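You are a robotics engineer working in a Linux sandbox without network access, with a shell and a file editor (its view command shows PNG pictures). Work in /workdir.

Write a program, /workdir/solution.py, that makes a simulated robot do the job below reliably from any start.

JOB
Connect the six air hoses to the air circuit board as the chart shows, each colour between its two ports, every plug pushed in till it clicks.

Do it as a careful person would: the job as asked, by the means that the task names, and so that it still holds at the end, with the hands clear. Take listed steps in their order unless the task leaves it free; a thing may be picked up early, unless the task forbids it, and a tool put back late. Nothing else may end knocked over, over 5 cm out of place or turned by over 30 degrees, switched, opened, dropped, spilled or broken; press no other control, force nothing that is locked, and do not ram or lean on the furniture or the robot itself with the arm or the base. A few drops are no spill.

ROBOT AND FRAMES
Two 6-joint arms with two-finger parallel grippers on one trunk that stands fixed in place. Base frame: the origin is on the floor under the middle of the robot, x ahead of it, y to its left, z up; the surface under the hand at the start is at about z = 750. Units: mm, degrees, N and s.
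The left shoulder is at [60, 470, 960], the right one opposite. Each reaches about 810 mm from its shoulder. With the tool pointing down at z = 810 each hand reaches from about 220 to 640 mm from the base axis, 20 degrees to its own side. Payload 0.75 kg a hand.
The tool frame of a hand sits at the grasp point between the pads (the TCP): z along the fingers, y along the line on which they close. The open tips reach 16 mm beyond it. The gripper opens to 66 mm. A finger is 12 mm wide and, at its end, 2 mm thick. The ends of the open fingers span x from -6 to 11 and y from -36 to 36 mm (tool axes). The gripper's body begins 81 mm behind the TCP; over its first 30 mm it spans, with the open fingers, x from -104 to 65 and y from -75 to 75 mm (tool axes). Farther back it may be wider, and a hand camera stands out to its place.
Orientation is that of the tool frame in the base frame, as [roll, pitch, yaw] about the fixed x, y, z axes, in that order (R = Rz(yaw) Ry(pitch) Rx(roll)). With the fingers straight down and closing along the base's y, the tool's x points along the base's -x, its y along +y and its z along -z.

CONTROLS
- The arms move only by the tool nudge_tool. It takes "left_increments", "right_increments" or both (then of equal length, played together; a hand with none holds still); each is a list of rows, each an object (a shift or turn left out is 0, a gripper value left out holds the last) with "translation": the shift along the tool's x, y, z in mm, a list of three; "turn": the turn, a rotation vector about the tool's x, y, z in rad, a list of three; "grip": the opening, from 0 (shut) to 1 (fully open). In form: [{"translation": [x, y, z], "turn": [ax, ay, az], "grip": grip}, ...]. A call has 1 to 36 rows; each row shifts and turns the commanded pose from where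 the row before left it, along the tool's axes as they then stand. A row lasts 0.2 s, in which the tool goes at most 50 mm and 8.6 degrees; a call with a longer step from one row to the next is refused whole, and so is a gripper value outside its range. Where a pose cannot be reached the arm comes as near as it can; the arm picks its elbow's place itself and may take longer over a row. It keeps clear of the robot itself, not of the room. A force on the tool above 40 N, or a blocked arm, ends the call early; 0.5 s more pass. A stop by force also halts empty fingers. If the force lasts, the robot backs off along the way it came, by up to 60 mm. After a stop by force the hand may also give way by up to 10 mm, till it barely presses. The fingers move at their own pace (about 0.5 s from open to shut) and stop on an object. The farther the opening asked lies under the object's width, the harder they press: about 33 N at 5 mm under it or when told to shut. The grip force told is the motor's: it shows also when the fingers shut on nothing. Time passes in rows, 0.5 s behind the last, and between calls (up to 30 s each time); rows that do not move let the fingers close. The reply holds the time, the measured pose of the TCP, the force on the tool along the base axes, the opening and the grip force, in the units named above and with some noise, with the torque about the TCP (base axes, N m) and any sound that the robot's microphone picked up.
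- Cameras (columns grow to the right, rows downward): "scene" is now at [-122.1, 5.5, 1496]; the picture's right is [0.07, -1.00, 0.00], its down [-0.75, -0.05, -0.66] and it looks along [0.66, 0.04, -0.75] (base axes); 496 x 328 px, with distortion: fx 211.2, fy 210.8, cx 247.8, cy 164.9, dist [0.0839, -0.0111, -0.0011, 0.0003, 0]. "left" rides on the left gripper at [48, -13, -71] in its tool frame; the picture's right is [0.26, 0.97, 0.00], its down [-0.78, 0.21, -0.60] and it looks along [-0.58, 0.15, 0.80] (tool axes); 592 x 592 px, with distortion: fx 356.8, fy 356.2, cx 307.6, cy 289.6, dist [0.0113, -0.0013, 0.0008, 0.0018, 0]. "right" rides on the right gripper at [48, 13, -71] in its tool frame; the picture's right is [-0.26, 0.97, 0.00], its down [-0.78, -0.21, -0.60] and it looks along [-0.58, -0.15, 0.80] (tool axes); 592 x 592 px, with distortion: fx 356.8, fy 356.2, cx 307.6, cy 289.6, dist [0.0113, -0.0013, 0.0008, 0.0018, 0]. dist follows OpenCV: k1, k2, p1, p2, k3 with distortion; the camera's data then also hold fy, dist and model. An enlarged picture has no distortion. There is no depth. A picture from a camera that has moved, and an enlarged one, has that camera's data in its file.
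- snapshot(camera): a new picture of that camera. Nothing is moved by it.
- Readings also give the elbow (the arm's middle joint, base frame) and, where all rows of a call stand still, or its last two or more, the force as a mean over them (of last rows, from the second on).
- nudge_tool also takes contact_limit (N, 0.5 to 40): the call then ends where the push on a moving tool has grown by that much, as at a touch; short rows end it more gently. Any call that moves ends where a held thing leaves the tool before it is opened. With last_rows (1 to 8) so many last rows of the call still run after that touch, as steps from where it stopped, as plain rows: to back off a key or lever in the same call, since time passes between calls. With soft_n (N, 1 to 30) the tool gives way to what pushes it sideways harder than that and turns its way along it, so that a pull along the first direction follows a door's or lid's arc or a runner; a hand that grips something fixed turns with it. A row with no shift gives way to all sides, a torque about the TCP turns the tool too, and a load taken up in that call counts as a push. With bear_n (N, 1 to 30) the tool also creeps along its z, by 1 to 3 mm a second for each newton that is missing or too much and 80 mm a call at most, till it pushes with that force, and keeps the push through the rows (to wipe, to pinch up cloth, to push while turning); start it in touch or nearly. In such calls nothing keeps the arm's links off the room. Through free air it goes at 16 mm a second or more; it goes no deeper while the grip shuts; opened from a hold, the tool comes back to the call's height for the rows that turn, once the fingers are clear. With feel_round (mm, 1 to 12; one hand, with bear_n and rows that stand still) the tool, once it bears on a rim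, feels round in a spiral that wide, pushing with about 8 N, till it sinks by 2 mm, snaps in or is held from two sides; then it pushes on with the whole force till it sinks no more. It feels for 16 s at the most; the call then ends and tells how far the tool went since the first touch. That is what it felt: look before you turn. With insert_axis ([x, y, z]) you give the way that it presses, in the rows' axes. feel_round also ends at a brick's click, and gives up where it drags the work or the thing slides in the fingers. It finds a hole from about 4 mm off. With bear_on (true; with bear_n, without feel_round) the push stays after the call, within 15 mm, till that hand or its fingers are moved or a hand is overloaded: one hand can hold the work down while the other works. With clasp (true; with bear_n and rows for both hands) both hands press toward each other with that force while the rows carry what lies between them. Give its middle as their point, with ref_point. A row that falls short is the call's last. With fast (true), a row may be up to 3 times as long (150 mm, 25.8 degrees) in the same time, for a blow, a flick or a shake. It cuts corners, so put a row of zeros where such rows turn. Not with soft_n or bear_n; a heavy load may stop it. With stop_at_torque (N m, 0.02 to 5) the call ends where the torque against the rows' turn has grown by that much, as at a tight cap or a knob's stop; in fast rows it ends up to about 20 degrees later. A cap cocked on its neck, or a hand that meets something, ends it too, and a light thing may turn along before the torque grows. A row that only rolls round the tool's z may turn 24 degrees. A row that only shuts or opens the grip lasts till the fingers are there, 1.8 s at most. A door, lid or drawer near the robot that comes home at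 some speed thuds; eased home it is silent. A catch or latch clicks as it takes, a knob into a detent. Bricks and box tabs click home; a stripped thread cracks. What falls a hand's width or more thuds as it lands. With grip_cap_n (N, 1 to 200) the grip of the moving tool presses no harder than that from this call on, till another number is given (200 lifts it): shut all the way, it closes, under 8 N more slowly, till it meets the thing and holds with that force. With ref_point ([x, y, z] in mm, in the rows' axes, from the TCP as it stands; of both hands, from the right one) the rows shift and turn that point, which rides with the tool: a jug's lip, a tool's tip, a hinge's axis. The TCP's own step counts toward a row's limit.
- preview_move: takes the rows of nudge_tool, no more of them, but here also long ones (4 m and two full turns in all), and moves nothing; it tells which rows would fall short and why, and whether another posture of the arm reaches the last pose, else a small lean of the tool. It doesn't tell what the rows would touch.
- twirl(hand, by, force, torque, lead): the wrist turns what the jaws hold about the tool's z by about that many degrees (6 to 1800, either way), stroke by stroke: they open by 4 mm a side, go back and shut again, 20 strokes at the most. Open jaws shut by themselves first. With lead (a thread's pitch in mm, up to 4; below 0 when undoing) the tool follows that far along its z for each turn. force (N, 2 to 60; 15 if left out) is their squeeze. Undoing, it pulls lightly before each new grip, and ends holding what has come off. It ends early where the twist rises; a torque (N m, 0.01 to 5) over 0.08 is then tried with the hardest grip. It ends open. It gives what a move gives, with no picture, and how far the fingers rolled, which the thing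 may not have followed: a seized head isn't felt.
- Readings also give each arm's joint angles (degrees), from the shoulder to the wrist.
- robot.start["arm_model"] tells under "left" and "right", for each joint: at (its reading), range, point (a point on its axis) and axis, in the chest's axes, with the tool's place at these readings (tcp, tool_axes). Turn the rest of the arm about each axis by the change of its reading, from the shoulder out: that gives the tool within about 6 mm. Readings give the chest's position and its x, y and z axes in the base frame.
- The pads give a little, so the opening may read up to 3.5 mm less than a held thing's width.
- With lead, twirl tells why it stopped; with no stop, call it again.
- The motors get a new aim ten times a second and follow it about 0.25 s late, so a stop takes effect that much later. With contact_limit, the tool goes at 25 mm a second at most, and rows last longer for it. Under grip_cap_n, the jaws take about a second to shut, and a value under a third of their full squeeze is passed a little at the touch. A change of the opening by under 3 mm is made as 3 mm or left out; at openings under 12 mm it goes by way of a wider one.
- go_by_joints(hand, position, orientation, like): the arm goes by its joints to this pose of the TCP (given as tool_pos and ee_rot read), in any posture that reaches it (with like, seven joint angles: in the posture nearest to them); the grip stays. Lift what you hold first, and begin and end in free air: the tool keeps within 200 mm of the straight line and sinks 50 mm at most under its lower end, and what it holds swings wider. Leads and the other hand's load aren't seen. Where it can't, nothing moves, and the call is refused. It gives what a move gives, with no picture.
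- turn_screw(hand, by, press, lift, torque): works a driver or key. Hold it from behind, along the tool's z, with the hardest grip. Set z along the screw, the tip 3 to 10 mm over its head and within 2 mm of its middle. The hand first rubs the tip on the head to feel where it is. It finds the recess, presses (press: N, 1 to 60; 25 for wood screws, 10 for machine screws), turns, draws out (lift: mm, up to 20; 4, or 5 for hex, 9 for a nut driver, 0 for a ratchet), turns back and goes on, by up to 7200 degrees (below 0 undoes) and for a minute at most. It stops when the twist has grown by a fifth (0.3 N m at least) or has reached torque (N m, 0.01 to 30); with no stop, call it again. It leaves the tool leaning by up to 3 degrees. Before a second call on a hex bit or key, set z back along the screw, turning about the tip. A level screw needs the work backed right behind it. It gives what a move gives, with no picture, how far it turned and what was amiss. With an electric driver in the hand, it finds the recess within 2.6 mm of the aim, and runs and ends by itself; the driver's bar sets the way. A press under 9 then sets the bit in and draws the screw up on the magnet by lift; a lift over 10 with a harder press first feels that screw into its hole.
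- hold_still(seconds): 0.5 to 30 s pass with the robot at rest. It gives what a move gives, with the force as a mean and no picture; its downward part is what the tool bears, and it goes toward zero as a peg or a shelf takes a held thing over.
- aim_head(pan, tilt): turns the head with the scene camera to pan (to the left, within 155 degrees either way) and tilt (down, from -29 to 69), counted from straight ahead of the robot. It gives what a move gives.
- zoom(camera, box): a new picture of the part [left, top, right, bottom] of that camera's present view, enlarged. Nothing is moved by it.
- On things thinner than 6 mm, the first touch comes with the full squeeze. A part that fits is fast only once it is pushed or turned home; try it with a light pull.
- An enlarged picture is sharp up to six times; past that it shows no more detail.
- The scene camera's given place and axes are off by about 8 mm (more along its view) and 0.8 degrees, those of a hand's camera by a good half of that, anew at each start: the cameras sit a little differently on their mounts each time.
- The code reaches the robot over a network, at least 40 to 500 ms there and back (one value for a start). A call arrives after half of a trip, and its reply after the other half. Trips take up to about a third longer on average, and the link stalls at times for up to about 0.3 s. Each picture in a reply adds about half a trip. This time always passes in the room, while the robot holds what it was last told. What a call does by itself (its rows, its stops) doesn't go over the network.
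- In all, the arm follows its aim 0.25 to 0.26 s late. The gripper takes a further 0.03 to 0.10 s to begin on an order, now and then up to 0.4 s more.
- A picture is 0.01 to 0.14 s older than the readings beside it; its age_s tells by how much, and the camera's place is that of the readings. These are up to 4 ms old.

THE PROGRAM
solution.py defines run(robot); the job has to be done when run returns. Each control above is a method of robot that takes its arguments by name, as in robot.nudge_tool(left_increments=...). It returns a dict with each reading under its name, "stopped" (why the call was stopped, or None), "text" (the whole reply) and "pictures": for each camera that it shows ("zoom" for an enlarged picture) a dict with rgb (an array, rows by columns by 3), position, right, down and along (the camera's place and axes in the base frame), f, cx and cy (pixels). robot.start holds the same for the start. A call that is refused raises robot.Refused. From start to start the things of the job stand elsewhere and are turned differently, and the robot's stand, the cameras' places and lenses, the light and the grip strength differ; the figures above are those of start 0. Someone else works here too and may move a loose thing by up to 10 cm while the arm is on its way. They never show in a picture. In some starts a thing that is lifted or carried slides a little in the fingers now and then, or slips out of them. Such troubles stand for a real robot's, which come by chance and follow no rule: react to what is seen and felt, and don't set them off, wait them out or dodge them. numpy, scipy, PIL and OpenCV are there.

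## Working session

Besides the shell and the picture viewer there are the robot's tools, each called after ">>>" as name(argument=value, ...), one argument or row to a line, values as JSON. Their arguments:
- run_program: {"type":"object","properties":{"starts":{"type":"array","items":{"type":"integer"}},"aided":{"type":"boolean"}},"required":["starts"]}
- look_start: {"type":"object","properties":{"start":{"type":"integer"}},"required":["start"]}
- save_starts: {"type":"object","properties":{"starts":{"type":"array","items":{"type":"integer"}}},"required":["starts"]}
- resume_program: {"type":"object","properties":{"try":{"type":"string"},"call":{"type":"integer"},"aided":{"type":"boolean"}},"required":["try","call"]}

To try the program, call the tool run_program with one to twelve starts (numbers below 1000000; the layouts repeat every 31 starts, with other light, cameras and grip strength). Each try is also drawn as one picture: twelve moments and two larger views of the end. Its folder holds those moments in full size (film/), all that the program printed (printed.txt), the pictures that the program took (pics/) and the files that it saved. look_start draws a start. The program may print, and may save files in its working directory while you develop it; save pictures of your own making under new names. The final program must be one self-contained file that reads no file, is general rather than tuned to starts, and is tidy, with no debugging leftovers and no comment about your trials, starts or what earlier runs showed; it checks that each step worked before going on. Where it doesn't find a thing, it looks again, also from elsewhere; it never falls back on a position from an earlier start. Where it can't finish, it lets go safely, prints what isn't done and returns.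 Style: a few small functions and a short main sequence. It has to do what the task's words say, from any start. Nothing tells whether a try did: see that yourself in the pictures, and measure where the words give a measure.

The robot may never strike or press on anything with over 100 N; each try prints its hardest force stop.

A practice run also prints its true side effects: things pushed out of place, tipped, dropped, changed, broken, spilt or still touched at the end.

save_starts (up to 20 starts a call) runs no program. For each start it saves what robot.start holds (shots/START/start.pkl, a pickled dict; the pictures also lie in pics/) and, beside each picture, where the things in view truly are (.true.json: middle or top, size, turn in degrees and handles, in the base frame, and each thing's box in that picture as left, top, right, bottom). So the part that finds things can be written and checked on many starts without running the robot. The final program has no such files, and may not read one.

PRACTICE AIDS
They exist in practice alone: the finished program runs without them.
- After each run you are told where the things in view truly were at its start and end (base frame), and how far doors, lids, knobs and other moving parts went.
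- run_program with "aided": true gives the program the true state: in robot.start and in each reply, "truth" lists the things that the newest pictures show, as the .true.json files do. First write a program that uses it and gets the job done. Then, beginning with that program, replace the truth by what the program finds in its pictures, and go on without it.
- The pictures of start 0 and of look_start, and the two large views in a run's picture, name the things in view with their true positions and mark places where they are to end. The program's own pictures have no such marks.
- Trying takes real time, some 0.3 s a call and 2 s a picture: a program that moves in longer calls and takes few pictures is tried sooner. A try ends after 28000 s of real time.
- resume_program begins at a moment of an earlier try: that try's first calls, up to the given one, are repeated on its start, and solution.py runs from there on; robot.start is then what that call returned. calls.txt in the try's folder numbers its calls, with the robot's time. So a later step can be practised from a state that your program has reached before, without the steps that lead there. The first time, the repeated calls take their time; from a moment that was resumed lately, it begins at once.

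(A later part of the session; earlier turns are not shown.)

```bash
cd /workdir && wc -l src/*.py && cat src/f_table.py src/g_plan.py
```

```text
   72 src/a_geom.py
   64 src/b_view.py
   78 src/c_board.py
  209 src/d_arm.py
  154 src/e_plug.py
  141 src/f_table.py
  130 src/g_plan.py
  180 src/h_act.py
   41 src/i_job.py
 1069 total


# ---------------------------------------------------------------- the table

MAT_BOUNDS = np.array([(150, 620), (-520, 520)])
LOOSE_DEPTH = 6.0       # of a plug that is in its port but has not clicked
Job = collections.namedtuple("Job", "arms board chart rise seated failed close_views")
End = collections.namedtuple("End", "colour plug score port")


def on_mat(plug):
    return plug[2, 3] < TABLE_Z + PORT_HEIGHT / 2


def park(arm):
    arm.move(frame(DOWN, (330, 400 * arm.sign, 1100)), pace=45)
    arm.reset()


def enlarge(robot, scene, points):
    pixels = scene.project(points.reshape(-1, 3))
    box = [*pixels.min(0).tolist(), *pixels.max(0).tolist()]
    view = View(robot.zoom(camera="scene", box=box)["pictures"]["zoom"], scene.mat)
    view.pose[:3, 3] = scene.pose[:3, 3]
    return view


def survey(robot, rise=0.0):
    """The scene camera's view and six enlarged parts of it that cover the mat, the farther ones last."""
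    scene = View(robot.snapshot(camera="scene")["pictures"]["scene"])
    scene.pose[2, 3] += rise
    return scene, [enlarge(robot, scene, grid((x - 130, x + 130), (y - 180, y + 180), TABLE_Z + PLUG_RADIUS))
                   for x in (290, 490) for y in (320, 0, -320)]


def read_chart(robot, scene, board):
    """Each colour's two ports, from the lines that run down from the ports' names on the chart; or None."""
    plane = grid(0, np.arange(330, -330, -1.0), np.arange(130, 290, 2.0))
    plane[..., 0] = 130 + 0.55 * plane[..., 2]
    plane = apply(board, plane)
    seen = cv2.blur(enlarge(robot, scene, plane).colours(plane), (7, 2)) + 0.01
    ink = 1 - seen / np.minimum(np.roll(seen, 7, axis=0), np.roll(seen, -7, axis=0))
    combs = np.int32(np.arange(230, 430)[:, None, None] - np.outer(np.arange(0.6, 0.86, 0.004), PORT_Y)).reshape(-1, 12)
    scores = np.sqrt(ink.max(-1).clip(0))[combs].prod(1)
    comb, row = np.unravel_index(scores.argmax(), scores.shape)
    lines = ink[combs[comb], row]
    paints = np.repeat([1 - np.divide(PAINT[colour], PAINT["white"]) for colour in COLOURS], 2, axis=0)
    likeness = paints @ lines.T / np.outer(norm(paints, axis=1), norm(lines, axis=1))
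    slots, ports = linear_sum_assignment(-likeness)
    note("chart", lines.max(1).min().round(2), likeness[slots, ports].min().round(3), np.sort(ports.reshape(6, 2)).ravel())
    if lines.max(1).min() > 0.2 and likeness[slots, ports].min() > 0.9:
        return dict(zip(COLOURS, ports.reshape(6, 2).tolist()))


def find_board(robot):
    """The board's pose, the chart, and how much higher the scene camera is than told; or None."""
    for pan, tilt in ((0, 52), (0, 46), (8, 50), (-8, 50)):
        robot.aim_head(pan=pan, tilt=tilt)
        scene, views = survey(robot)
        board = fit_board(views[3:], fit_board(views[3:], match_blocks(scene, shift(550, 0, PORT_Z), 150)))
        note("board", board[:3, 3], heading(board), len(open_ports(views, board)))
        if len(open_ports(views, board)) >= 8 and (chart := read_chart(robot, scene, board)):
            rise = PORT_Z - board[2, 3]
            return shift(z=rise) @ board, chart, rise


def open_ports(views, board):
    return {int(norm(mouth - PORTS, axis=1).argmin()) for view in views[3:] for mouth in find_mouths(view, board, 6)
            if norm(mouth - PORTS, axis=1).min() < 6}


def plug_in_port(views, colour, mouth):
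    """The pose of the plug that is in this port, home or not; or None."""
    pose, score = max((climb(lambda tried: plug_scores(view, colour, tried, PORT_LOOKS), mouth @ shift(LOOSE_DEPTH),
                             (2, 1.2, 0, 0, 0, 0), 2) for view in views), key=lambda found: found[1])
    return mouth @ shift((inv(mouth) @ pose)[0, 3]) if score > 0.03 else None


def loose_plugs(views, colour, board):
    """The plugs of this colour that lie before the board, each as the view that shows it best has it."""
    found = sorted((plug for view in views for plug in find_plugs(view, colour, *MAT_BOUNDS)), key=lambda plug: -plug[1])
    bodies = [apply(inv(board) @ pose, BODY) for pose, _ in found]
    return [(pose, score) for rank, ((pose, score), body) in enumerate(zip(found, bodies))
            if score > 0.15 and body[0] < -8 and all(norm(body - better) > 20 for better in bodies[:rank])]


def open_ends(job, views):
    """The plugs that show and are not home, once for each port that they could go to."""
    ends = []
    for colour, ports in job.chart.items():
        inside = {port: plug_in_port(views[3:6], colour, job.board @ shift(*PORTS[port]))
                  for port in set(ports) - job.seated}
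        ends += [End(colour, pose, 0.3, port) for port, pose in inside.items() if pose is not None]
        ends += [End(colour, pose, score, port) for pose, score in (loose_plugs(views, colour, job.board) if inside else ())
                 for port in inside if inside[port] is None or len(inside) == 1]
    return ends


def map_paints(views):
    """The shares of the six colours on the mat, seen from above in steps of a millimetre."""
    plane = grid(*(np.arange(*bounds) for bounds in MAT_BOUNDS), TABLE_Z + 3)
    return np.max([cv2.remap(view.shares[..., :6], view.project(plane).astype(np.float32), None, cv2.INTER_LINEAR)
                   for view in views], axis=0)


def on_map(layers, points):
    rows, cols = np.int32(points[:, :2] - MAT_BOUNDS[:, 0]).clip(0, np.array(layers.shape[:2]) - 1).T
    return layers[rows, cols]


def search_by_hand(arms):
    """Views of the mat from both hands, also of the strip that the robot hides from its head."""
    views = []
    for arm in arms:
        for x, y in ((390, 330), (390, 110), (250, 60), (250, 220), (250, 380)):
            arm.move(frame(DOWN, (x, y * arm.sign, 900)), pace=45, grip=1)
            views.append(arm.look())
        park(arm)
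    return views


def calibrate_at_board(arm, board):
    """Learns an arm's errors from four views of the ports and of its own fingertips."""
    sign, pictures = arm.sign, []
    for place, turn in (((-190, 100 * sign, 100), (30, 0, 0)), ((-130, 170 * sign, 120), (15, 0, 0)),
                        ((-100, 40 * sign, 50), (35, -20 * sign, 0)), ((-80, 220 * sign, 45), (25, 0, -20 * sign))):
        arm.move(board @ frame(tool_turn(*turn), place), grip=1)
        view = arm.look()
        pictures.append(view.rgb)
        if arm.sightings:
            arm.calibrate(view, *sight_ports(view, board, 19))
        elif 4 <= len(mouths := find_mouths(view, board, 70)) <= 12:
            ports = name_mouths(view, board, mouths)
            arm.calibrate(view, apply(board, PORTS[ports]), view.project(apply(board, mouths)))
    view.rgb = np.max(pictures, axis=0)
    points, pixels, scores = finger_corners(view, arm.mount)
    note("fingers", scores * 100)
    arm.calibrate(view, points[scores > 0.6], pixels[scores > 0.6], in_hand=True)
    note(arm.error)
    park(arm)
    return len(arm.sightings) >= 3


# ---------------------------------------------------------------- the plan

ROLLS = (0, -10, 10, -20, 20, -30, 30)
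SKEWS = (0, -28, 28)        # closing fingers turn a plug that lies on the mat by this much
FINGER_POINTS = [(2 + x * (6 - z / 6), 22 - z / 3, z) for x in (-1, 1) for z in range(10, -71, -10)]
BODY_POINTS = [(20, 75, -81), (-20, 75, -81), (65, 30, -81), (55, 28, -58), (-104, 25, -81)]
HAND_POINTS = np.array([(x, side * y, z) for x, y, z in FINGER_POINTS + BODY_POINTS for side in (1, -1)])
FINGER_ROOM = patch(range(-42, -11, 2), [*range(-19, -8, 2), *range(9, 20, 2)])
REVERSED = shift(-27) @ frame(rot("z", 180)) @ shift(27)
Step = collections.namedtuple("Step", "cost colour plug port arm lean hold via goal aside")


def hold_for(tilt):
    """A plug's pose in a hand that has taken it by its body, tipped by `tilt`, the fingertips on the table."""
    hand = frame(tool_turn(tilt))
    hand[2, 3] = -PLUG_RADIUS - apply(hand, FINGERTIP)[2]
    pad = apply(hand, (2, 0, 0))
    hand[0, 3] = -27 - pad[0] - pad[2] * np.tan(np.radians(tilt))
    return inv(hand)


def obstacles(job, arm, hand):
    """Boxes, as pose and half sizes, round the robot's base plate, the board and the plugs in it."""
    misread = (hand - arm.motor_pose(arm.angles(hand)))[0, 3]
    return [(shift(max(misread, arm.error[6]), 0, 800), (180, 600, 50)), (job.board @ shift(80), (85, 295, 27)),
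            (job.board @ shift(80, 205), (70, 95, 82)),
            *((job.board @ shift(-20, PORT_Y[port]), (28, 9, 9)) for port in job.seated)]


def best_lean(arm, plug, hold, boxes, extra=lambda hands: 0):
    """The easiest lean in which to hold a plug at this pose, after its cost for the joints and for hindrances."""
    turns = np.array(list(itertools.product(ROLLS, SKEWS if on_mat(plug) else [0])))
    awkward = ((turns / (11 if on_mat(plug) else 16, 13)) ** 2).sum(1)      # on the mat, a lean makes the hold shallow
    leans = shift(-27) @ frame(rot("xz", turns)) @ shift(27)
    hands = plug @ leans @ inv(hold)
    points = HAND_POINTS @ hands[:, :3, :3].swapaxes(-1, -2) + hands[:, None, :3, 3]
    depths = np.max([(half - abs(apply(inv(pose), points))).min(-1).max(1) for pose, half in boxes], axis=0)
    costs = 10 * arm.strain(hands) + (depths.clip(0) / 5) ** 2 + awkward + extra(hands)
    return costs.min(), leans[costs.argmin()]


def crowding(paints, colour, plug):
    """The cost of other hoses that lie where the fingers take a plug."""
    others = np.delete(on_map(paints, apply(plug, FINGER_ROOM)), COLOURS.index(colour), axis=1)
    return min(20 * others.max(1).mean(), 4)


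def free_spot(job, paints, arm, end, side, distances):
    """The best of some places before its port where this arm can lay a plug down."""
    spots = [job.board @ frame(rot("z", 75 * side), (-distance, PORT_Y[end.port] + y * side, PLUG_RADIUS - PORT_HEIGHT))
             for distance in distances for y in (20, -15, 55)]
    return min(spots, key=lambda spot: int(crowding(paints, end.colour, spot) + 10 * arm.strain(spot @ inv(hold_for(25)))))


def steps_for(job, paints, end, arm):
    """This arm's ways to bring a plug to its port, or to lay it down before it so that an arm can."""
    colour, plug, _, port = end
    other = sum(job.chart[colour]) - port
    side, mouth = np.sign(PORT_Y[port] - PORT_Y[other]), job.board @ shift(*PORTS[port])
    first, (x, y, _) = other not in job.seated, apply(inv(job.board) @ plug, BODY)
    aside = free_spot(job, paints, arm, end, side, (195, 170, 220) if first else (175, 150))
    # A first end goes sideways before it goes forward, so that the other end keeps clear of the loops.
    via = [apply(mouth, (np.clip(x, -220, -100), 30 * side, 35))] if first else []
    # How far the plug is to turn, give or take half a turn; any other turn would put a twist in the hose.
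    usual = 0 if first else 110 if side * (y - PORT_Y[other]) > 0 else 190
    ways = ((mouth, np.eye(4), 0), (aside, np.eye(4), 8), (aside, REVERSED, 9))
    for tilt, (goal, flip, cost) in itertools.product((15, 25, 35), ways):
        if goal is aside and abs(untwist(inv(plug) @ goal)).max() < 25:
            continue
        hold = hold_for(tilt) @ flip
        boxes = obstacles(job, arm, plug @ inv(hold))
        straight = arm.spin(goal @ inv(hold)) - heading(inv(mouth) @ goal)

        def twisting(hands):
            bend = side * (arm.spin(hands) - straight)
            return 25 * (abs(bend - usual) > 190) + 5 * first * (bend < -30)
        at_plug, lean = best_lean(arm, plug, hold, boxes, twisting)
        at_goal, goal_lean = best_lean(arm, goal, hold, boxes)
        cost += at_plug + at_goal + abs(tilt - 25) / 20 + crowding(paints, colour, plug)
        if first:
            later, _ = best_lean(job.arms[int(side < 0)], job.board @ shift(*PORTS[other]), hold_for(25), boxes)
            cost += min(later, 4)
        if goal is mouth:
            yield Step(cost, colour, plug, port, arm, lean, hold, via, mouth @ goal_lean, aside)
        else:
            yield Step(cost, colour, plug, port, arm, lean, hold, [], None, aside @ goal_lean)


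def in_the_way(job, end, colour):
    """Whether a plug lies where the loop of another hose is to hang."""
    x, y, _ = apply(inv(job.board) @ end.plug, BODY)
    low, high = sorted(PORT_Y[job.chart[colour]])
    return end.colour != colour and x > -160 and low - 25 < y < high + 25


def waiting(job, paints, ends, end):
    """How long a plug can wait: hoses are finished one by one, from the board outward and from the top down."""
    counts = {colour: len(job.seated & set(ports)) for colour, ports in job.chart.items()}
    blocked = any(in_the_way(job, other, end.colour) for other in ends)
    blocking = max((1, 8, 0)[count] * in_the_way(job, end, colour) for colour, count in counts.items())
    if counts[end.colour]:
        return 35 * blocked
    bodies = np.array([apply(other.plug, BODY) for other in ends if other.colour == end.colour])
    shown = paints[..., [counts[colour] > 0 or colour == end.colour for colour in COLOURS]].sum(-1) > 0.3
    covered = len(set(on_map(cv2.connectedComponents(np.uint8(shown))[1], bodies))) > 1
    gap = -apply(inv(job.board), bodies)[:, 0].max()
    return 15 + min(gap / 10, 17) + 15 * covered + 8 * blocked - 3 * blocking


def same_plug(one, other):
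    return one.colour == other.colour and norm((one.plug - other.plug)[:3, 3]) < 20


def repetition(step, earlier):
    """The cost of trying again what has failed."""
    alike = (step.arm is earlier.arm) * (1 + np.allclose(step.hold, earlier.hold))
    return same_plug(step, earlier) * (3 + alike + 3 * (step.goal is None and earlier.goal is None))


def plan(job, paints, ends):
    """The best next step for these plugs, if there is one."""
    rated = []
    for end in ends:
        wait = waiting(job, paints, ends, end) - 3 * end.score
        rated += [(step.cost + wait + sum(repetition(step, earlier) for earlier in job.failed), step)
                  for arm in job.arms for step in steps_for(job, paints, end, arm) if step.cost < 40]
    note("waits", {e.colour + str(round(e.plug[1, 3])): round(waiting(job, paints, ends, e)) for e in ends})
    return min(rated, key=lambda pair: pair[0], default=(0, None))[1]
```

```bash
cd /workdir && cat src/h_act.py src/i_job.py
```

```text
# ---------------------------------------------------------------- taking and plugging in

OPENING = 0.36
PECKS = [(0, 0), *(2.2 * rot("z", angle)[:2, 0] for angle in (90, 330, 210, 30, 150, 270))]
WIGGLES = ((0, 0), (0, 0), (0, 0.8), (0.8, 0), (-0.8, 0), (0, -0.8), (0, 0.8), (0, 0))


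def holding(arm):
    return 8.5 < arm.width < 13.5


def creep(arm, goal):
    return arm.move(goal, pace=15 if norm((goal - arm.pose)[:3, 3]) > 8 else 1.5)


def over(step, plug, height, back=0.0):
    """The hand's pose at this height over its grasp of a plug."""
    return plug @ step.lean @ shift(-back, 0, height) @ inv(step.hold)


def sight_plug(step, close_views):
    """The pose of a step's plug as the hand's camera sees it from close by; None where it isn't as planned."""
    step.arm.move(over(step, step.plug, 50))
    close_views.append(step.arm.look())
    x, y, _ = apply(step.plug, BODY)
    found = find_plugs(close_views[-1], step.colour, (x - 45, x + 45), (y - 45, y + 45))
    note("look", *[(untwist(inv(step.plug) @ p)[[0, 1, 5]], int(100 * s)) for p, s in found])
    plug, _ = max(found, key=lambda candidate: candidate[1], default=(None, 0))
    if plug is not None and abs(untwist(inv(step.plug) @ plug)).max() < 25:
        close_views.clear()
        return plug


def pick(step, plug):
    """Takes a plug from the mat; the fingers come down shut, so that no hose gets between them."""
    arm, plug = step.arm, plug @ shift(-2)
    arm.move(over(step, plug, 45), grip=0)
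    reached = all(creep(arm, over(step, plug, height)) for height in (35, 28))
    opened = arm.grip(OPENING + 0.006 * abs(heading(step.lean)))
    if not (reached and opened and all(creep(arm, over(step, plug, height)) for height in (20, 12))):
        return False
    for height in range(6, -15, -4):
        arm.move(over(step, plug, height), pace=3, free=False)
        if (arm.pose - over(step, plug, height))[2, 3] > max(3, height + 5):
            break
    note("down", height, (inv(over(step, plug, 0) @ step.hold) @ arm.pose @ step.hold)[:3, 3], arm.reply[arm.side + "_force"])
    arm.move(shift(z=-1) @ arm.pose, free=False)
    arm.grip(0)
    note("width", arm.width)
    for place in ((14, 0), (22, 20), (75, 20)) if holding(arm) else ():      # backward, from under other hoses
        arm.move(over(step, plug, *place), pace=15)
    return holding(arm)


def withdraw(arm, hold, line):
    """Draws the held plug straight out of its port."""
    for force in (6, 12, 16, 20):
        if (inv(line) @ arm.pose @ hold)[0, 3] > 0:
            press(arm, hold, line, -2, -force)
    arm.move(line @ shift(-22) @ inv(hold), pace=8, free=False)


def take_from_port(step):
    """Takes a plug that is in its port but hasn't clicked, and draws it out; tells whether it is held."""
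    arm = step.arm
    for height in (40, 25, 15, 7, 0):
        creep(arm, over(step, step.plug, height))
    arm.grip(0)
    note("from port", arm.width)
    if holding(arm):
        withdraw(arm, step.hold, step.plug @ shift(-LOOSE_DEPTH) @ step.lean)
    return holding(arm)


def measure_hold(arm, view, hold):
    """The plug's pose in the hand, or None where it doesn't show or can't be plugged in as it is held."""
    close = arm.look_close(view, apply(arm.pose @ hold, (-27, 0, 0)), 190)
    close.pose = inv(arm.pose) @ close.pose
    score, rough = partial(edge_scores, close, edge_maps(close)), []
    for across in (-1.2, 0, 1.2):
        poses = varied(hold, range(-16, 15), [across], np.arange(-7, 7.1, 0.7), [0], range(-24, 25, 3), [0])
        rough += [climb(score, pose, (0.6, 0.4, 0.4, 0, 1.5, 1), 2) for pose in poses[score(poses).argsort()[-2:]]]
    found, agreement = trace_edges(close, max(rough, key=lambda fit: fit[1])[0])
    note("held", untwist(inv(hold) @ found)[[0, 1, 2, 4, 5]], round(max(s for _, s in rough), 2), round(agreement, 2), pic=(close, found))
    firm = apply(inv(found), FINGERTIP)[2] < -3 and inv(found)[0, 3] < -21.5
    return found if agreement > 0.48 and firm else None


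def press(arm, hold, line, advance, force):
    """Moves the held plug on along a line, with this force behind it."""
    depth = (inv(line) @ arm.pose @ hold)[0, 3]
    arm.follow([arm.angles(line @ shift(depth + advance) @ inv(hold))], free=False, extra=arm.yielding(hold, force))


def enter(arm, hold, line):
    """Brings the tip up to the mouth along this line and presses lightly; tells whether it went in."""
    for gap in (19, 14, 10, 6.5, 4):
        creep(arm, line @ shift(-gap) @ inv(hold))
    arm.clicked = False
    trace = [(inv(line) @ arm.pose @ hold)[:3, 3]]
    for force in (0, 2, 4, 6, 8, 10, 10):
        depth, *across = (inv(line) @ arm.pose @ hold)[:3, 3]
        if depth > 8:
            break
        press(arm, hold, line @ shift(0, *np.multiply(across, depth > 0.5)), 1.5, force)
        trace.append((inv(line) @ arm.pose @ hold)[:3, 3])
    note("enter", trace[0], trace[min(3, len(trace) - 1)], trace[-1])
    depth, *across = (inv(line) @ arm.pose @ hold)[:3, 3]
    return arm.clicked or depth > 2 and norm(across) < 4.5


def push_home(arm, hold):
    """Pushes ever harder, easing the plug straight in between, till it clicks; tells whether it is fast."""
    line, trace = arm.pose @ hold, []
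    for force, wiggle in zip((16, 18, 20, 22, 24, 26, 28, 31), WIGGLES):
        arm.rest(arm.yielding(hold, force, 0, 1))
        trace.append("%d:%.1f,%.1f" % (force, *(inv(line) @ arm.pose @ hold)[:3:2, 3]))
        if arm.clicked or (inv(line) @ arm.pose @ hold)[0, 3] > 9:
            break
        press(arm, hold, line @ shift(0, *wiggle), 0.5, 8)
    arm.rest()
    home = arm.pose @ hold
    arm.rest(arm.yielding(hold, -6))
    note("push", *trace, arm.clicked, "pull", (inv(home) @ arm.pose @ hold)[0, 3].round(1))
    fast = arm.clicked and (inv(home) @ arm.pose @ hold)[0, 3] > -2
    if fast:
        arm.rest(arm.yielding(hold, 12))
        arm.rest()
    return fast


def plug_in(step, board):
    """Sights the port and the held plug from close by and plugs it in; tells whether it is home."""
    arm, hold = step.arm, step.hold
    for via, pecks in ((step.via, PECKS[:2]), ((), PECKS[:4]), ((), PECKS[:1] + PECKS[4:])):
        turn = (step.goal @ inv(hold))[:3, :3]
        arm.move(frame(turn, step.goal[:3, 3] - turn @ (0, -22 * arm.sign, 70)), pace=25, via=via)
        view = arm.look()
        arm.calibrate(view, *sight_ports(view, board, 8))
        if not holding(arm) or (hold := measure_hold(arm, view, hold)) is None:
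            return False
        arm.move(step.goal @ shift(-27, 0, 20) @ inv(hold))
        for across in pecks:
            line = shift(z=0.6) @ step.goal @ shift(0, *across)
            entered = holding(arm) and enter(arm, hold, line)
            if entered and push_home(arm, hold):
                return True
            withdraw(arm, hold, line)
            if entered or not holding(arm):
                break
    return False


def lay_down(step):
    """Lays the held plug on the mat before its port."""
    for height in (70, 3):
        step.arm.move(shift(z=height) @ step.aside @ inv(step.hold), pace=20, free=False)


def let_go(arm):
    arm.grip(OPENING)
    arm.move(arm.pose @ shift(z=-25), pace=15, free=False)
    arm.move(shift(z=80) @ arm.pose)
    park(arm)


def carry_out(job, step):
    """Takes a plug to its port, or else lays it down; tells whether it is home."""
    step.arm.move(shift(z=80) @ over(step, step.plug, 50), pace=45, grip=OPENING)
    if on_mat(step.plug):
        held = (plug := sight_plug(step, job.close_views)) is not None and pick(step, plug)
    else:
        held = take_from_port(step)
    home = held and step.goal is not None and plug_in(step, job.board)
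    if holding(step.arm) and not home:
        lay_down(step)
    let_go(step.arm)
    return home


# ---------------------------------------------------------------- the job

def next_step(robot, job):
    """Looks at the table, strikes off ports that show open and plans a step; None where none is left or found."""
    views = survey(robot, job.rise)[1]
    job.seated.difference_update(open_ports(views, job.board))
    if len(job.seated) == len(PORTS):
        return None
    paints = map_paints(views)
    ends = [end for end in open_ends(job, views + job.close_views)
            if end.score > 0.22 or not any(same_plug(end, earlier) for earlier in job.failed)]
    begun = {colour for colour, ports in job.chart.items() if len(job.seated & set(ports)) == 1}
    step = plan(job, paints, ends)
    if step is None or begun - {end.colour for end in ends}:
        note("search", step and step.cost)
        step = plan(job, paints, open_ends(job, views + search_by_hand(job.arms)))
    note_step(robot, step, job)
    return step


def run(robot):
    arms = [Arm(robot, side) for side in ("left", "right")]
    for arm in arms:
        park(arm)
    found = find_board(robot)
    if not (found and all(calibrate_at_board(arm, found[0]) or calibrate_at_board(arm, found[0]) for arm in arms)):
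        print("Not done: no hose is connected, as the board or its chart could not be made out.")
        return
    job = Job(arms, *found, set(), [], [])
    for _ in range(30):
        step = next_step(robot, job)
        if step is None:
            break
        if carry_out(job, step):
            job.seated.add(step.port)
        else:
            job.failed.append(step)
    left = [name for port, name in enumerate(PORT_NAMES) if port not in job.seated]
    print("Not done: no plug has clicked in " + ", ".join(left) if left else "All six hoses are connected.")
```

```bash
cd /workdir && cat src/a_geom.py src/b_view.py src/c_board.py src/d_arm.py
```

```text
import collections
import contextlib
import itertools
from functools import cached_property, partial

import cv2
import numpy as np
from scipy.optimize import least_squares, linear_sum_assignment
from scipy.spatial.transform import Rotation

TABLE_Z = 750.0

# The board's frame: origin amid the port mouths, x into the ports, y to the left, z up.
PORT_Y = np.array([255, 201, 159, 117, 63, 21, -33, -75, -117, -159, -213, -255.0])
PORTS = np.outer(PORT_Y, (0, 1, 0))
PORT_NAMES = "G 1 2 3 IN OUT X P A B UP DOWN".split()
PORT_HEIGHT = 42.0
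PORT_Z = TABLE_Z + PORT_HEIGHT
BLOCKS = ((0, 0, (0.5, 0.4, 0.33)), (1, 3, (0.5, 0.75, 1.1)), (4, 5, (0.45, 1.1, 0.7)),
          (6, 9, (1.0, 0.85, 0.75)), (10, 11, (1.7, 0.4, 0.3)))
FACE_X, TOP_Z = 12.0, 21.0


# ---------------------------------------------------------------- geometry

def rot(axes, degrees):
    return Rotation.from_euler(axes, degrees, degrees=True).as_matrix()


def frame(turn=np.eye(3), place=(0, 0, 0)):
    pose = np.tile(np.eye(4), np.shape(turn)[:-2] + (1, 1))
    pose[..., :3, :3], pose[..., :3, 3] = turn, place
    return pose


def shift(x=0.0, y=0.0, z=0.0):
    return frame(place=(x, y, z))


def twist(six):
    """The pose given by three shifts (mm) and a rotation vector (degrees)."""
    return frame(Rotation.from_rotvec(six[..., 3:], degrees=True).as_matrix(), six[..., :3])


def untwist(pose):
    return np.r_[pose[:3, 3], Rotation.from_matrix(pose[:3, :3]).as_rotvec(degrees=True)]


def apply(pose, points):
    return np.asarray(points, float) @ pose[:3, :3].T + pose[:3, 3]


def grid(xs, ys, zs):
    """All combinations of the coordinates; an axis given as one number is dropped."""
    return np.stack(np.meshgrid(xs, ys, zs, indexing="ij"), -1).squeeze()


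def heading(pose):
    return np.degrees(np.arctan2(pose[1, 0], pose[0, 0]))


def wrap(degrees):
    return (degrees + 180) % 360 - 180


inv, norm = np.linalg.inv, np.linalg.norm
DOWN = np.diag([-1.0, 1.0, -1.0])


def tool_turn(tilt, roll=0.0, yaw=0.0):
    """The hand's turn with its fingers down, tipped forward by `tilt` and leaning to the right by `roll`."""
    return rot("z", yaw) @ rot("x", roll) @ rot("y", -tilt) @ DOWN


# ---------------------------------------------------------------- pictures

class View:
    """A picture with its camera's pose; colours are given relative to the mat's."""

    def __init__(self, picture, mat=None):
        axes = np.array([picture[k] for k in ("right", "down", "along")]).T
        self.pose = frame(Rotation.from_matrix(axes).as_matrix(), picture["position"])
        self.focal = np.array([picture["f"], picture.get("fy", picture["f"])])
        self.centre = np.array([picture["cx"], picture["cy"]])
        self.dist = picture.get("dist", np.zeros(5))
        self.rgb = picture["rgb"].astype(np.float32) + 6
        self.mat = self.mat_colour() if mat is None else mat
        self.rgb /= self.mat.astype(np.float32)

    def mat_colour(self):
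        red, green, blue = cv2.blur(self.rgb, (5, 5)).reshape(-1, 3).T
        bluish = (red < 0.9 * green) & (red > 0.62 * green) & (blue > 1.07 * green) \
            & (blue < 1.42 * green) & (green > 60)
        return np.median(self.rgb.reshape(-1, 3)[bluish], axis=0)

    @cached_property
    def shares(self):
        return shares(self.rgb)

    def project(self, points):
        local = (points - self.pose[:3, 3]) @ self.pose[:3, :3]
        x, y = np.moveaxis(local[..., :2] / np.maximum(local[..., 2:], 1e-3), -1, 0)
        k1, k2, p1, p2, _ = self.dist
        r2 = np.minimum(x * x + y * y, 4)
        gain = 1 + k1 * r2 + k2 * r2 * r2 + 2 * (p1 * y + p2 * x)
        return np.stack([x * gain + p2 * r2, y * gain + p1 * r2], -1) * self.focal + self.centre

    def at(self, pixels):
        """Colours at a table of pixels; zero outside the picture."""
        return cv2.remap(self.rgb, np.clip(pixels, -9, 9999).astype(np.float32), None, cv2.INTER_LINEAR)

    def colours(self, points):
        return self.at(self.project(points))


def brassiness(rgb):
    return np.maximum(rgb[..., :2].min(-1) - rgb[..., 2], 0) / (rgb.sum(-1) + 0.1)


def chroma(rgb):
    """Colour without brightness; the mat and all outside the picture are at zero."""
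    return (rgb - rgb.mean(-1, keepdims=True)) / (rgb.sum(-1, keepdims=True) + 0.1)


def peak(values, index):
    """The place of a maximum between its neighbours in a row of values."""
    before, top, after = values[index - 1:index + 2]
    return index + 0.5 * (before - after) / min(before - 2 * top + after, -1e-9)


def solve(residuals, start, spread, scale):
    """Robust least squares that keeps within about `spread` of zero where the data say nothing."""
    def both(x):
        misses = residuals(x) / scale
        return np.r_[np.sign(misses) * np.sqrt(np.log1p(misses ** 2)), x / spread]
    return least_squares(both, start, x_scale=spread, method="lm", max_nfev=120).x


# ---------------------------------------------------------------- the board

def match_blocks(view, guess, reach):
    """The board's pose from the row of coloured blocks."""
    step, (half_x, half_y) = 3.0, (45, 300)
    xs, ys = (np.arange(-half, half + 1, step) for half in (half_x, half_y))
    model = np.ones((len(xs), len(ys), 3), np.float32)
    for first, last, colour in BLOCKS:
        model[np.ix_(abs(xs) < 34, (ys < PORT_Y[first] + 24) & (ys > PORT_Y[last] - 24))] = colour
    best = (-1, guess)
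    for yaw in np.arange(-12, 13, 1.5):
        pose = guess @ frame(rot("z", yaw))
        seen = view.colours(apply(pose, grid(np.arange(-half_x - reach, half_x + reach + 1, step) + 12,
                                             np.arange(-half_y - reach, half_y + reach + 1, step), TOP_Z)))
        scores = cv2.matchTemplate(chroma(seen), chroma(model), cv2.TM_CCORR_NORMED)
        _, score, _, (col, row) = cv2.minMaxLoc(scores)
        if score > best[0]:
            best = (score, pose @ shift(row * step - reach, col * step - reach))
    return best[1]


def find_mouths(view, board, reach):
    """The empty mouths that show within `reach` of the row of ports, as points in the board's frame."""
    step = 0.25
    across = np.arange(-5.25, 5.3, step)
    ring = np.clip(np.hypot(*np.meshgrid(across, across)) - 3.3, 0, 1).astype(np.float32)
    plane = grid(0, *(np.arange(-half, half, step) for half in (265 + reach, 6 + reach)))
    brass = brassiness(view.colours(apply(board, plane)))
    scores = cv2.matchTemplate(brass, ring, cv2.TM_CCOEFF) / (ring.size * ring.var())
    scores = np.clip(scores / 0.06, 0, 1) * cv2.matchTemplate(brass, ring, cv2.TM_CCOEFF_NORMED)
    tops = (scores > 0.72) & (scores == cv2.dilate(scores, np.ones((41, 41))))
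    return in_line(np.array([plane[0, 0] + (0, peak(scores[:, col], row) * step + 5.25, peak(scores[row], col) * step + 5.25)
                             for row, col in np.argwhere(tops[1:-1, 1:-1]) + 1]).reshape(-1, 3))


def in_line(mouths):
    """The largest set of these points that lie in one nearly level row."""
    rows = [abs(np.cross(mouths - first, last - first)[:, 0]) < 2 * norm(last - first)
            for first, last in itertools.combinations(mouths, 2) if abs(last - first)[2] < 0.25 * norm(last - first)]
    return mouths[max(rows, key=sum)] if rows else mouths[np.argsort(abs(mouths[:, 2]))[:1]]


def name_mouths(view, board, mouths):
    """Which ports these mouths are, told by their spacing and by their blocks' colours."""
    around = np.array([(FACE_X, y, z) for y in (-17, -13, 13, 17) for z in (-4, 2, 8)])
    faces = chroma(np.median(view.colours(apply(board, mouths[:, None] + around)), axis=1))
    blocks = chroma(np.array([c for first, last, c in BLOCKS for _ in range(first, last + 1)]))
    unlike = np.minimum(norm(faces[:, None] - blocks, axis=-1) / 0.06, 3) ** 2

    def cost(ports):
        stretch, slide = np.polyfit(PORT_Y[ports], mouths[:, 1], 1)
        misses = mouths[:, 1] - slide - stretch * PORT_Y[ports]
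        return (misses @ misses / 4 + ((stretch - 1) / 0.12) ** 2 + unlike[range(len(ports)), ports].sum()
                + (np.mean(mouths[:, 1] - PORT_Y[ports]) / 30) ** 2)
    return min((list(ports)[::-1] for ports in itertools.combinations(range(12), len(mouths))), key=cost)


def sight_ports(view, board, reach):
    """The empty ports that show near their places: their points in the base frame and their pixels."""
    mouths = find_mouths(view, board, reach)
    gaps = norm(mouths[:, None] - PORTS, axis=-1)
    near = gaps.min(1, initial=99) < reach
    return apply(board, PORTS[gaps[near].argmin(1)]), view.project(apply(board, mouths[near]))


def fit_board(views, board):
    """The board's pose, height included, from the ports in these views."""
    seen = [(view, *sight_ports(view, board, 20)) for view in views]

    def moved(x):
        return board @ twist(np.r_[x[:3], 0, 0, x[3]])

    def misses(x):
        return np.concatenate([view.project(apply(moved(x) @ inv(board), points)) - pixels
                               for view, points, pixels in seen]).ravel()
    return moved(solve(misses, np.zeros(4), np.array([50, 50, 50, 5]), 4))


# ---------------------------------------------------------------- the arms

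TOOL_ON_WRIST = rot("y", -90) @ DOWN
# By how many degrees its aim has to lead each joint when it turns back and forth.
LEADS = np.array([(-0.2, -2.1, -0.55, -0.2, -0.2, -0.2), (0.2, 0.5, 0.5, 0.2, 0.2, 0.2)])
EASY = np.array([(-130, -30, 50, -90, 25, -150), (130, 85, 140, 90, 110, 150)])
MARGIN = np.array([20, 15, 25, 60, 15, 22])            # beyond the easy range of each joint
STIFFNESS = np.array([2.6, 4, 5, 0.8, 1.5, 0.3])       # N m per degree
ERROR_SPREAD = np.array([2, 2, 2, 2, 2, 2, 12, 12, 4, 4, 4, 4, 0.4, 0.4, 0.4])


class Arm:
    """Moves one hand to true poses: it allows for joint friction and for the readings' error."""

    def __init__(self, robot, side):
        self.robot, self.side, self.sign = robot, side, 1 if side == "left" else -1
        model = robot.start["arm_model"][side]
        points = np.array(model["point"] + [model["tcp"]])[[1, 3, 5, 7]]
        self.shoulder = points[0] + robot.start["chest position"]
        self.upper, self.fore, self.hand = norm(np.diff(points, axis=0), axis=1)
        self.error = np.zeros(15)       # of the six joints, the shoulder's place and the camera's mount
        self.leads, self.clicked = LEADS.copy(), False
        self.take_readings(robot.start)
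        self.command = self.motor_pose(self.q + LEADS.mean(0))
        self.mount = inv(self.read) @ View(robot.start["pictures"][side], np.ones(3)).pose
        self.sightings = []

    def motor_pose(self, q):
        forearm = rot("ZY", (q[0], q[1] + q[2] - 90))
        wrist = self.shoulder + rot("ZY", q[:2])[:, 2] * self.upper + forearm[:, 0] * self.fore
        turn = forearm @ rot("XYX", q[3:]) @ TOOL_ON_WRIST
        return frame(turn, wrist + turn[:, 2] * self.hand)

    def motor_angles(self, pose):
        reach = pose[..., :3, 3] - pose[..., :3, 2] * self.hand - self.shoulder
        x, y, z = np.moveaxis(reach, -1, 0)
        cosine = (x * x + y * y + z * z - self.upper ** 2 - self.fore ** 2) / (2 * self.upper * self.fore)
        elbow = np.arccos(np.clip(cosine, -1, 1))
        lean = np.arctan2(np.hypot(x, y), z) - np.arctan2(self.fore * np.sin(elbow),
                                                          self.upper + self.fore * np.cos(elbow))
        swing, lean, elbow = np.degrees([np.arctan2(y, x), lean, elbow])
        wrist = inv(rot("ZY", np.stack([swing, lean + elbow - 90], -1))) @ pose[..., :3, :3] @ TOOL_ON_WRIST.T
        return np.concatenate([np.stack([swing, lean, elbow], -1),
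                               Rotation.from_matrix(wrist).as_euler("XYX", degrees=True)], -1)

    def true_pose(self, q, error):
        return shift(*error[6:9]) @ self.motor_pose(q + error[:6])

    def angles(self, pose):
        return self.motor_angles(shift(*-self.error[6:9]) @ pose) - self.error[:6]

    @property
    def pose(self):
        return self.true_pose(self.q, self.error)

    def strain(self, pose):
        """Zero where the arm holds this pose with ease, 1 or more where it cannot."""
        q = self.angles(pose)
        return (np.maximum(np.maximum(EASY[0] - q, q - EASY[1]) / MARGIN, 0) ** 2).sum(-1)

    def spin(self, pose):
        """About how far the hand is turned round the vertical, counted on past half a turn."""
        q = self.angles(pose).T
        return q[0] - q[5] - q[3] * np.cos(np.radians(q[4]))

    def take_readings(self, reply):
        self.reply, self.joints = reply, reply[self.side + "_joint angles"]
        self.read = frame(rot("xyz", reply[self.side + "_ee_rot"]), reply[self.side + "_tool_pos"])
        self.q = self.motor_angles(self.read)
        self.width = reply[self.side + "_gripper_width"]
        self.clicked = ("snap" in reply["text"] or self.clicked) and "pop" not in reply["text"]

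    def rows(self, commands):
        """The rows that take the commanded pose through these joint angles."""
        rows, poses = [], [self.command, *map(self.motor_pose, commands)]
        for start, goal in itertools.pairwise(poses):
            step = untwist(inv(start) @ goal)
            count = int(max(norm(step[:3]) / 48, norm(step[3:]) / 8.4)) + 1
            for k in range(count):
                along = twist(np.r_[0, 0, 0, step[3:] * k / count])[:3, :3]
                rows.append({"translation": (step[:3] @ along / count).tolist(),
                             "turn": np.radians(step[3:] / count).tolist()})
        return rows

    def play(self, rows):
        """Tells whether these rows went without a stop."""
        for first in range(0, len(rows), 36):
            self.take_readings(self.robot.nudge_tool(**{self.side + "_increments": rows[first:first + 36]}))
            if self.reply["stopped"] or "short" in self.reply["text"]:
                note("STOP", self.side, [l[:150] for l in self.reply["text"].split("\n") if "stopped" in l or "short" in l])
                self.reset()
                return False
        return True

    def send(self, commands, grip=None):
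        """Plays these commanded joint angles; tells whether that went without a stop."""
        rows = self.rows(commands)
        if grip is not None:
            rows[0]["grip"] = grip
        if not self.play(rows):
            return False
        self.command = self.motor_pose(commands[-1])
        if norm((self.command - self.read)[:3, 3]) > 55:       # so far off, the robot would drop the aim itself
            self.reset()
        return True

    def reset(self):
        """Gives the motors a known aim at the place where the arm is."""
        command = self.motor_pose(self.q + self.leads.mean(0))
        angles = Rotation.from_matrix(command[:3, :3]).as_euler("xyz", degrees=True)
        self.command = self.read
        with contextlib.suppress(self.robot.Refused):
            self.take_readings(self.robot.go_by_joints(hand=self.side, position=command[:3, 3].tolist(),
                                                       orientation=angles.tolist(), like=self.joints))
            self.command = command

    def follow(self, path, grip=None, free=True, extra=0.0):
        """Goes through these joint angles, leading each joint; in free air it learns the leads."""
        forth = np.clip(np.diff([self.q, *path], axis=0) / 0.08 + 0.5, 0, 1)
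        done = self.send(path + self.leads[0] * (1 - forth) + self.leads[1] * forth + extra, grip)
        if done and free:
            learnt = 0.5 * np.array([1 - forth[-1], forth[-1]]) * np.clip(path[-1] - self.q, -1, 1)
            self.leads = np.clip(self.leads + learnt, LEADS - 1.5, LEADS + 1.5)
        return done

    def yielding(self, hold, *force):
        """The angles by which the joints give way when the held plug presses with this force, in its own axes."""
        plug = self.pose @ hold
        shifts = [(inv(plug) @ self.true_pose(self.q + turn, self.error) @ hold)[:len(force), 3]
                  for turn in 0.01 * np.eye(6)]
        return np.dot(shifts, force) / np.radians(0.01) / 1000 / STIFFNESS

    def rest(self, extra=0.0):
        """Holds still, with no joint about to move."""
        return self.send([self.q + self.leads.mean(0) + extra])

    def grip(self, opening):
        """Opens or shuts the fingers, again where a stop has halted them."""
        return any(self.play([{"grip": opening}]) for _ in range(3))

    def move(self, goal, pace=30.0, grip=None, free=True, via=()):
        """Takes the TCP along straight lines; the hand spins the way that its wrist allows."""
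        first, last = self.q, self.angles(goal)
        corners = np.array([self.pose[:3, 3], *via, goal[:3, 3]])
        gone = np.r_[0, norm(np.diff(corners, axis=0), axis=1).cumsum()]
        count = int(max(gone[-1], abs(last - first)[3:].max() * 4) / pace) + 1
        path = []
        for part in np.arange(1, count + 1) / count:
            q = first + (last - first) * part
            between = self.true_pose(q, self.error)
            between[:3, 3] = [np.interp(part * gone[-1], gone, axis) for axis in corners.T]
            path.append(np.r_[self.angles(between)[:3], q[3:]])
        return self.follow(np.array(path), grip, free)

    def camera(self, q, error):
        return self.true_pose(q, error) @ self.mount @ twist(error[9:])

    def look(self):
        view = View(self.robot.snapshot(camera=self.side)["pictures"][self.side])
        self.told = view.pose
        self.q = self.motor_angles(self.told @ inv(self.mount))
        view.pose = self.camera(self.q, self.error)
        return view

    def look_close(self, view, point, size):
        """An enlarged part of the view that was just taken, round a point."""
        middle = view.project(point)
        box = np.r_[middle - size / 2, middle + size / 2]
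        close = View(self.robot.zoom(camera=self.side, box=box.tolist())["pictures"]["zoom"], view.mat)
        close.pose[:3, :3] = view.pose[:3, :3] @ self.told[:3, :3].T @ close.pose[:3, :3]
        close.pose[:3, 3] = view.pose[:3, 3]
        return close

    def calibrate(self, view, points, pixels, in_hand=False):
        """Fits the arm's errors to all sightings of known points, most closely to this new one, if it fits in."""
        sightings = [*self.sightings, (None if in_hand else self.q, points, pixels)]

        def misses(error):
            found = []
            for q, points, pixels in sightings:
                view.pose = self.mount @ twist(error[9:]) if q is None else self.camera(q, error)
                found.append((view.project(points) - pixels).ravel())
            return np.concatenate([*found[:-1], 3 * found[-1]])
        before = misses(self.error)[-pixels.size:] / 3
        error = least_squares(lambda e: np.r_[misses(e) / 1.5, e / ERROR_SPREAD], self.error).x
        fits = len(points) > 0 and abs(misses(error)).max() < 9
        note("cal", self.side, len(points), abs(before).max(initial=0).round(1), abs(misses(error)).max(initial=0).round(1), fits)
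        if fits:
            self.sightings, self.error = sightings, error
        view.pose = self.camera(self.q, self.error)
        return fits


FINGERTIP = (8, 0, 15.3)        # the lowest corner, with the hand tipped forward
FINGER_END = np.array([(8, 33, 15.3), (-4, 33, 15.3), (-10, 33, -5), (14, 42, -5)])


def finger_corners(view, mount):
    """The near corners of both open fingertips: points in the tool's frame, pixels, and how well they show."""
    view.pose, found = mount, []
    for outline in (FINGER_END, FINGER_END * (1, -1, 1)):
        pixels = view.project(outline)
        wedge = cv2.fillPoly(np.ones((51, 51), np.float32), [np.int32((pixels - pixels[0] + 25) * 16)], 0, shift=4)
        blue = view.at(pixels[0] + grid(np.arange(-75, 76), np.arange(-75, 76), 0)[..., 1::-1])[..., 2]
        _, score, _, at = cv2.minMaxLoc(cv2.matchTemplate(blue.clip(0.45, 0.75), wedge, cv2.TM_CCOEFF_NORMED))
        found.append((outline[0], pixels[0] + at - 50, score))
    return map(np.array, zip(*found))
```

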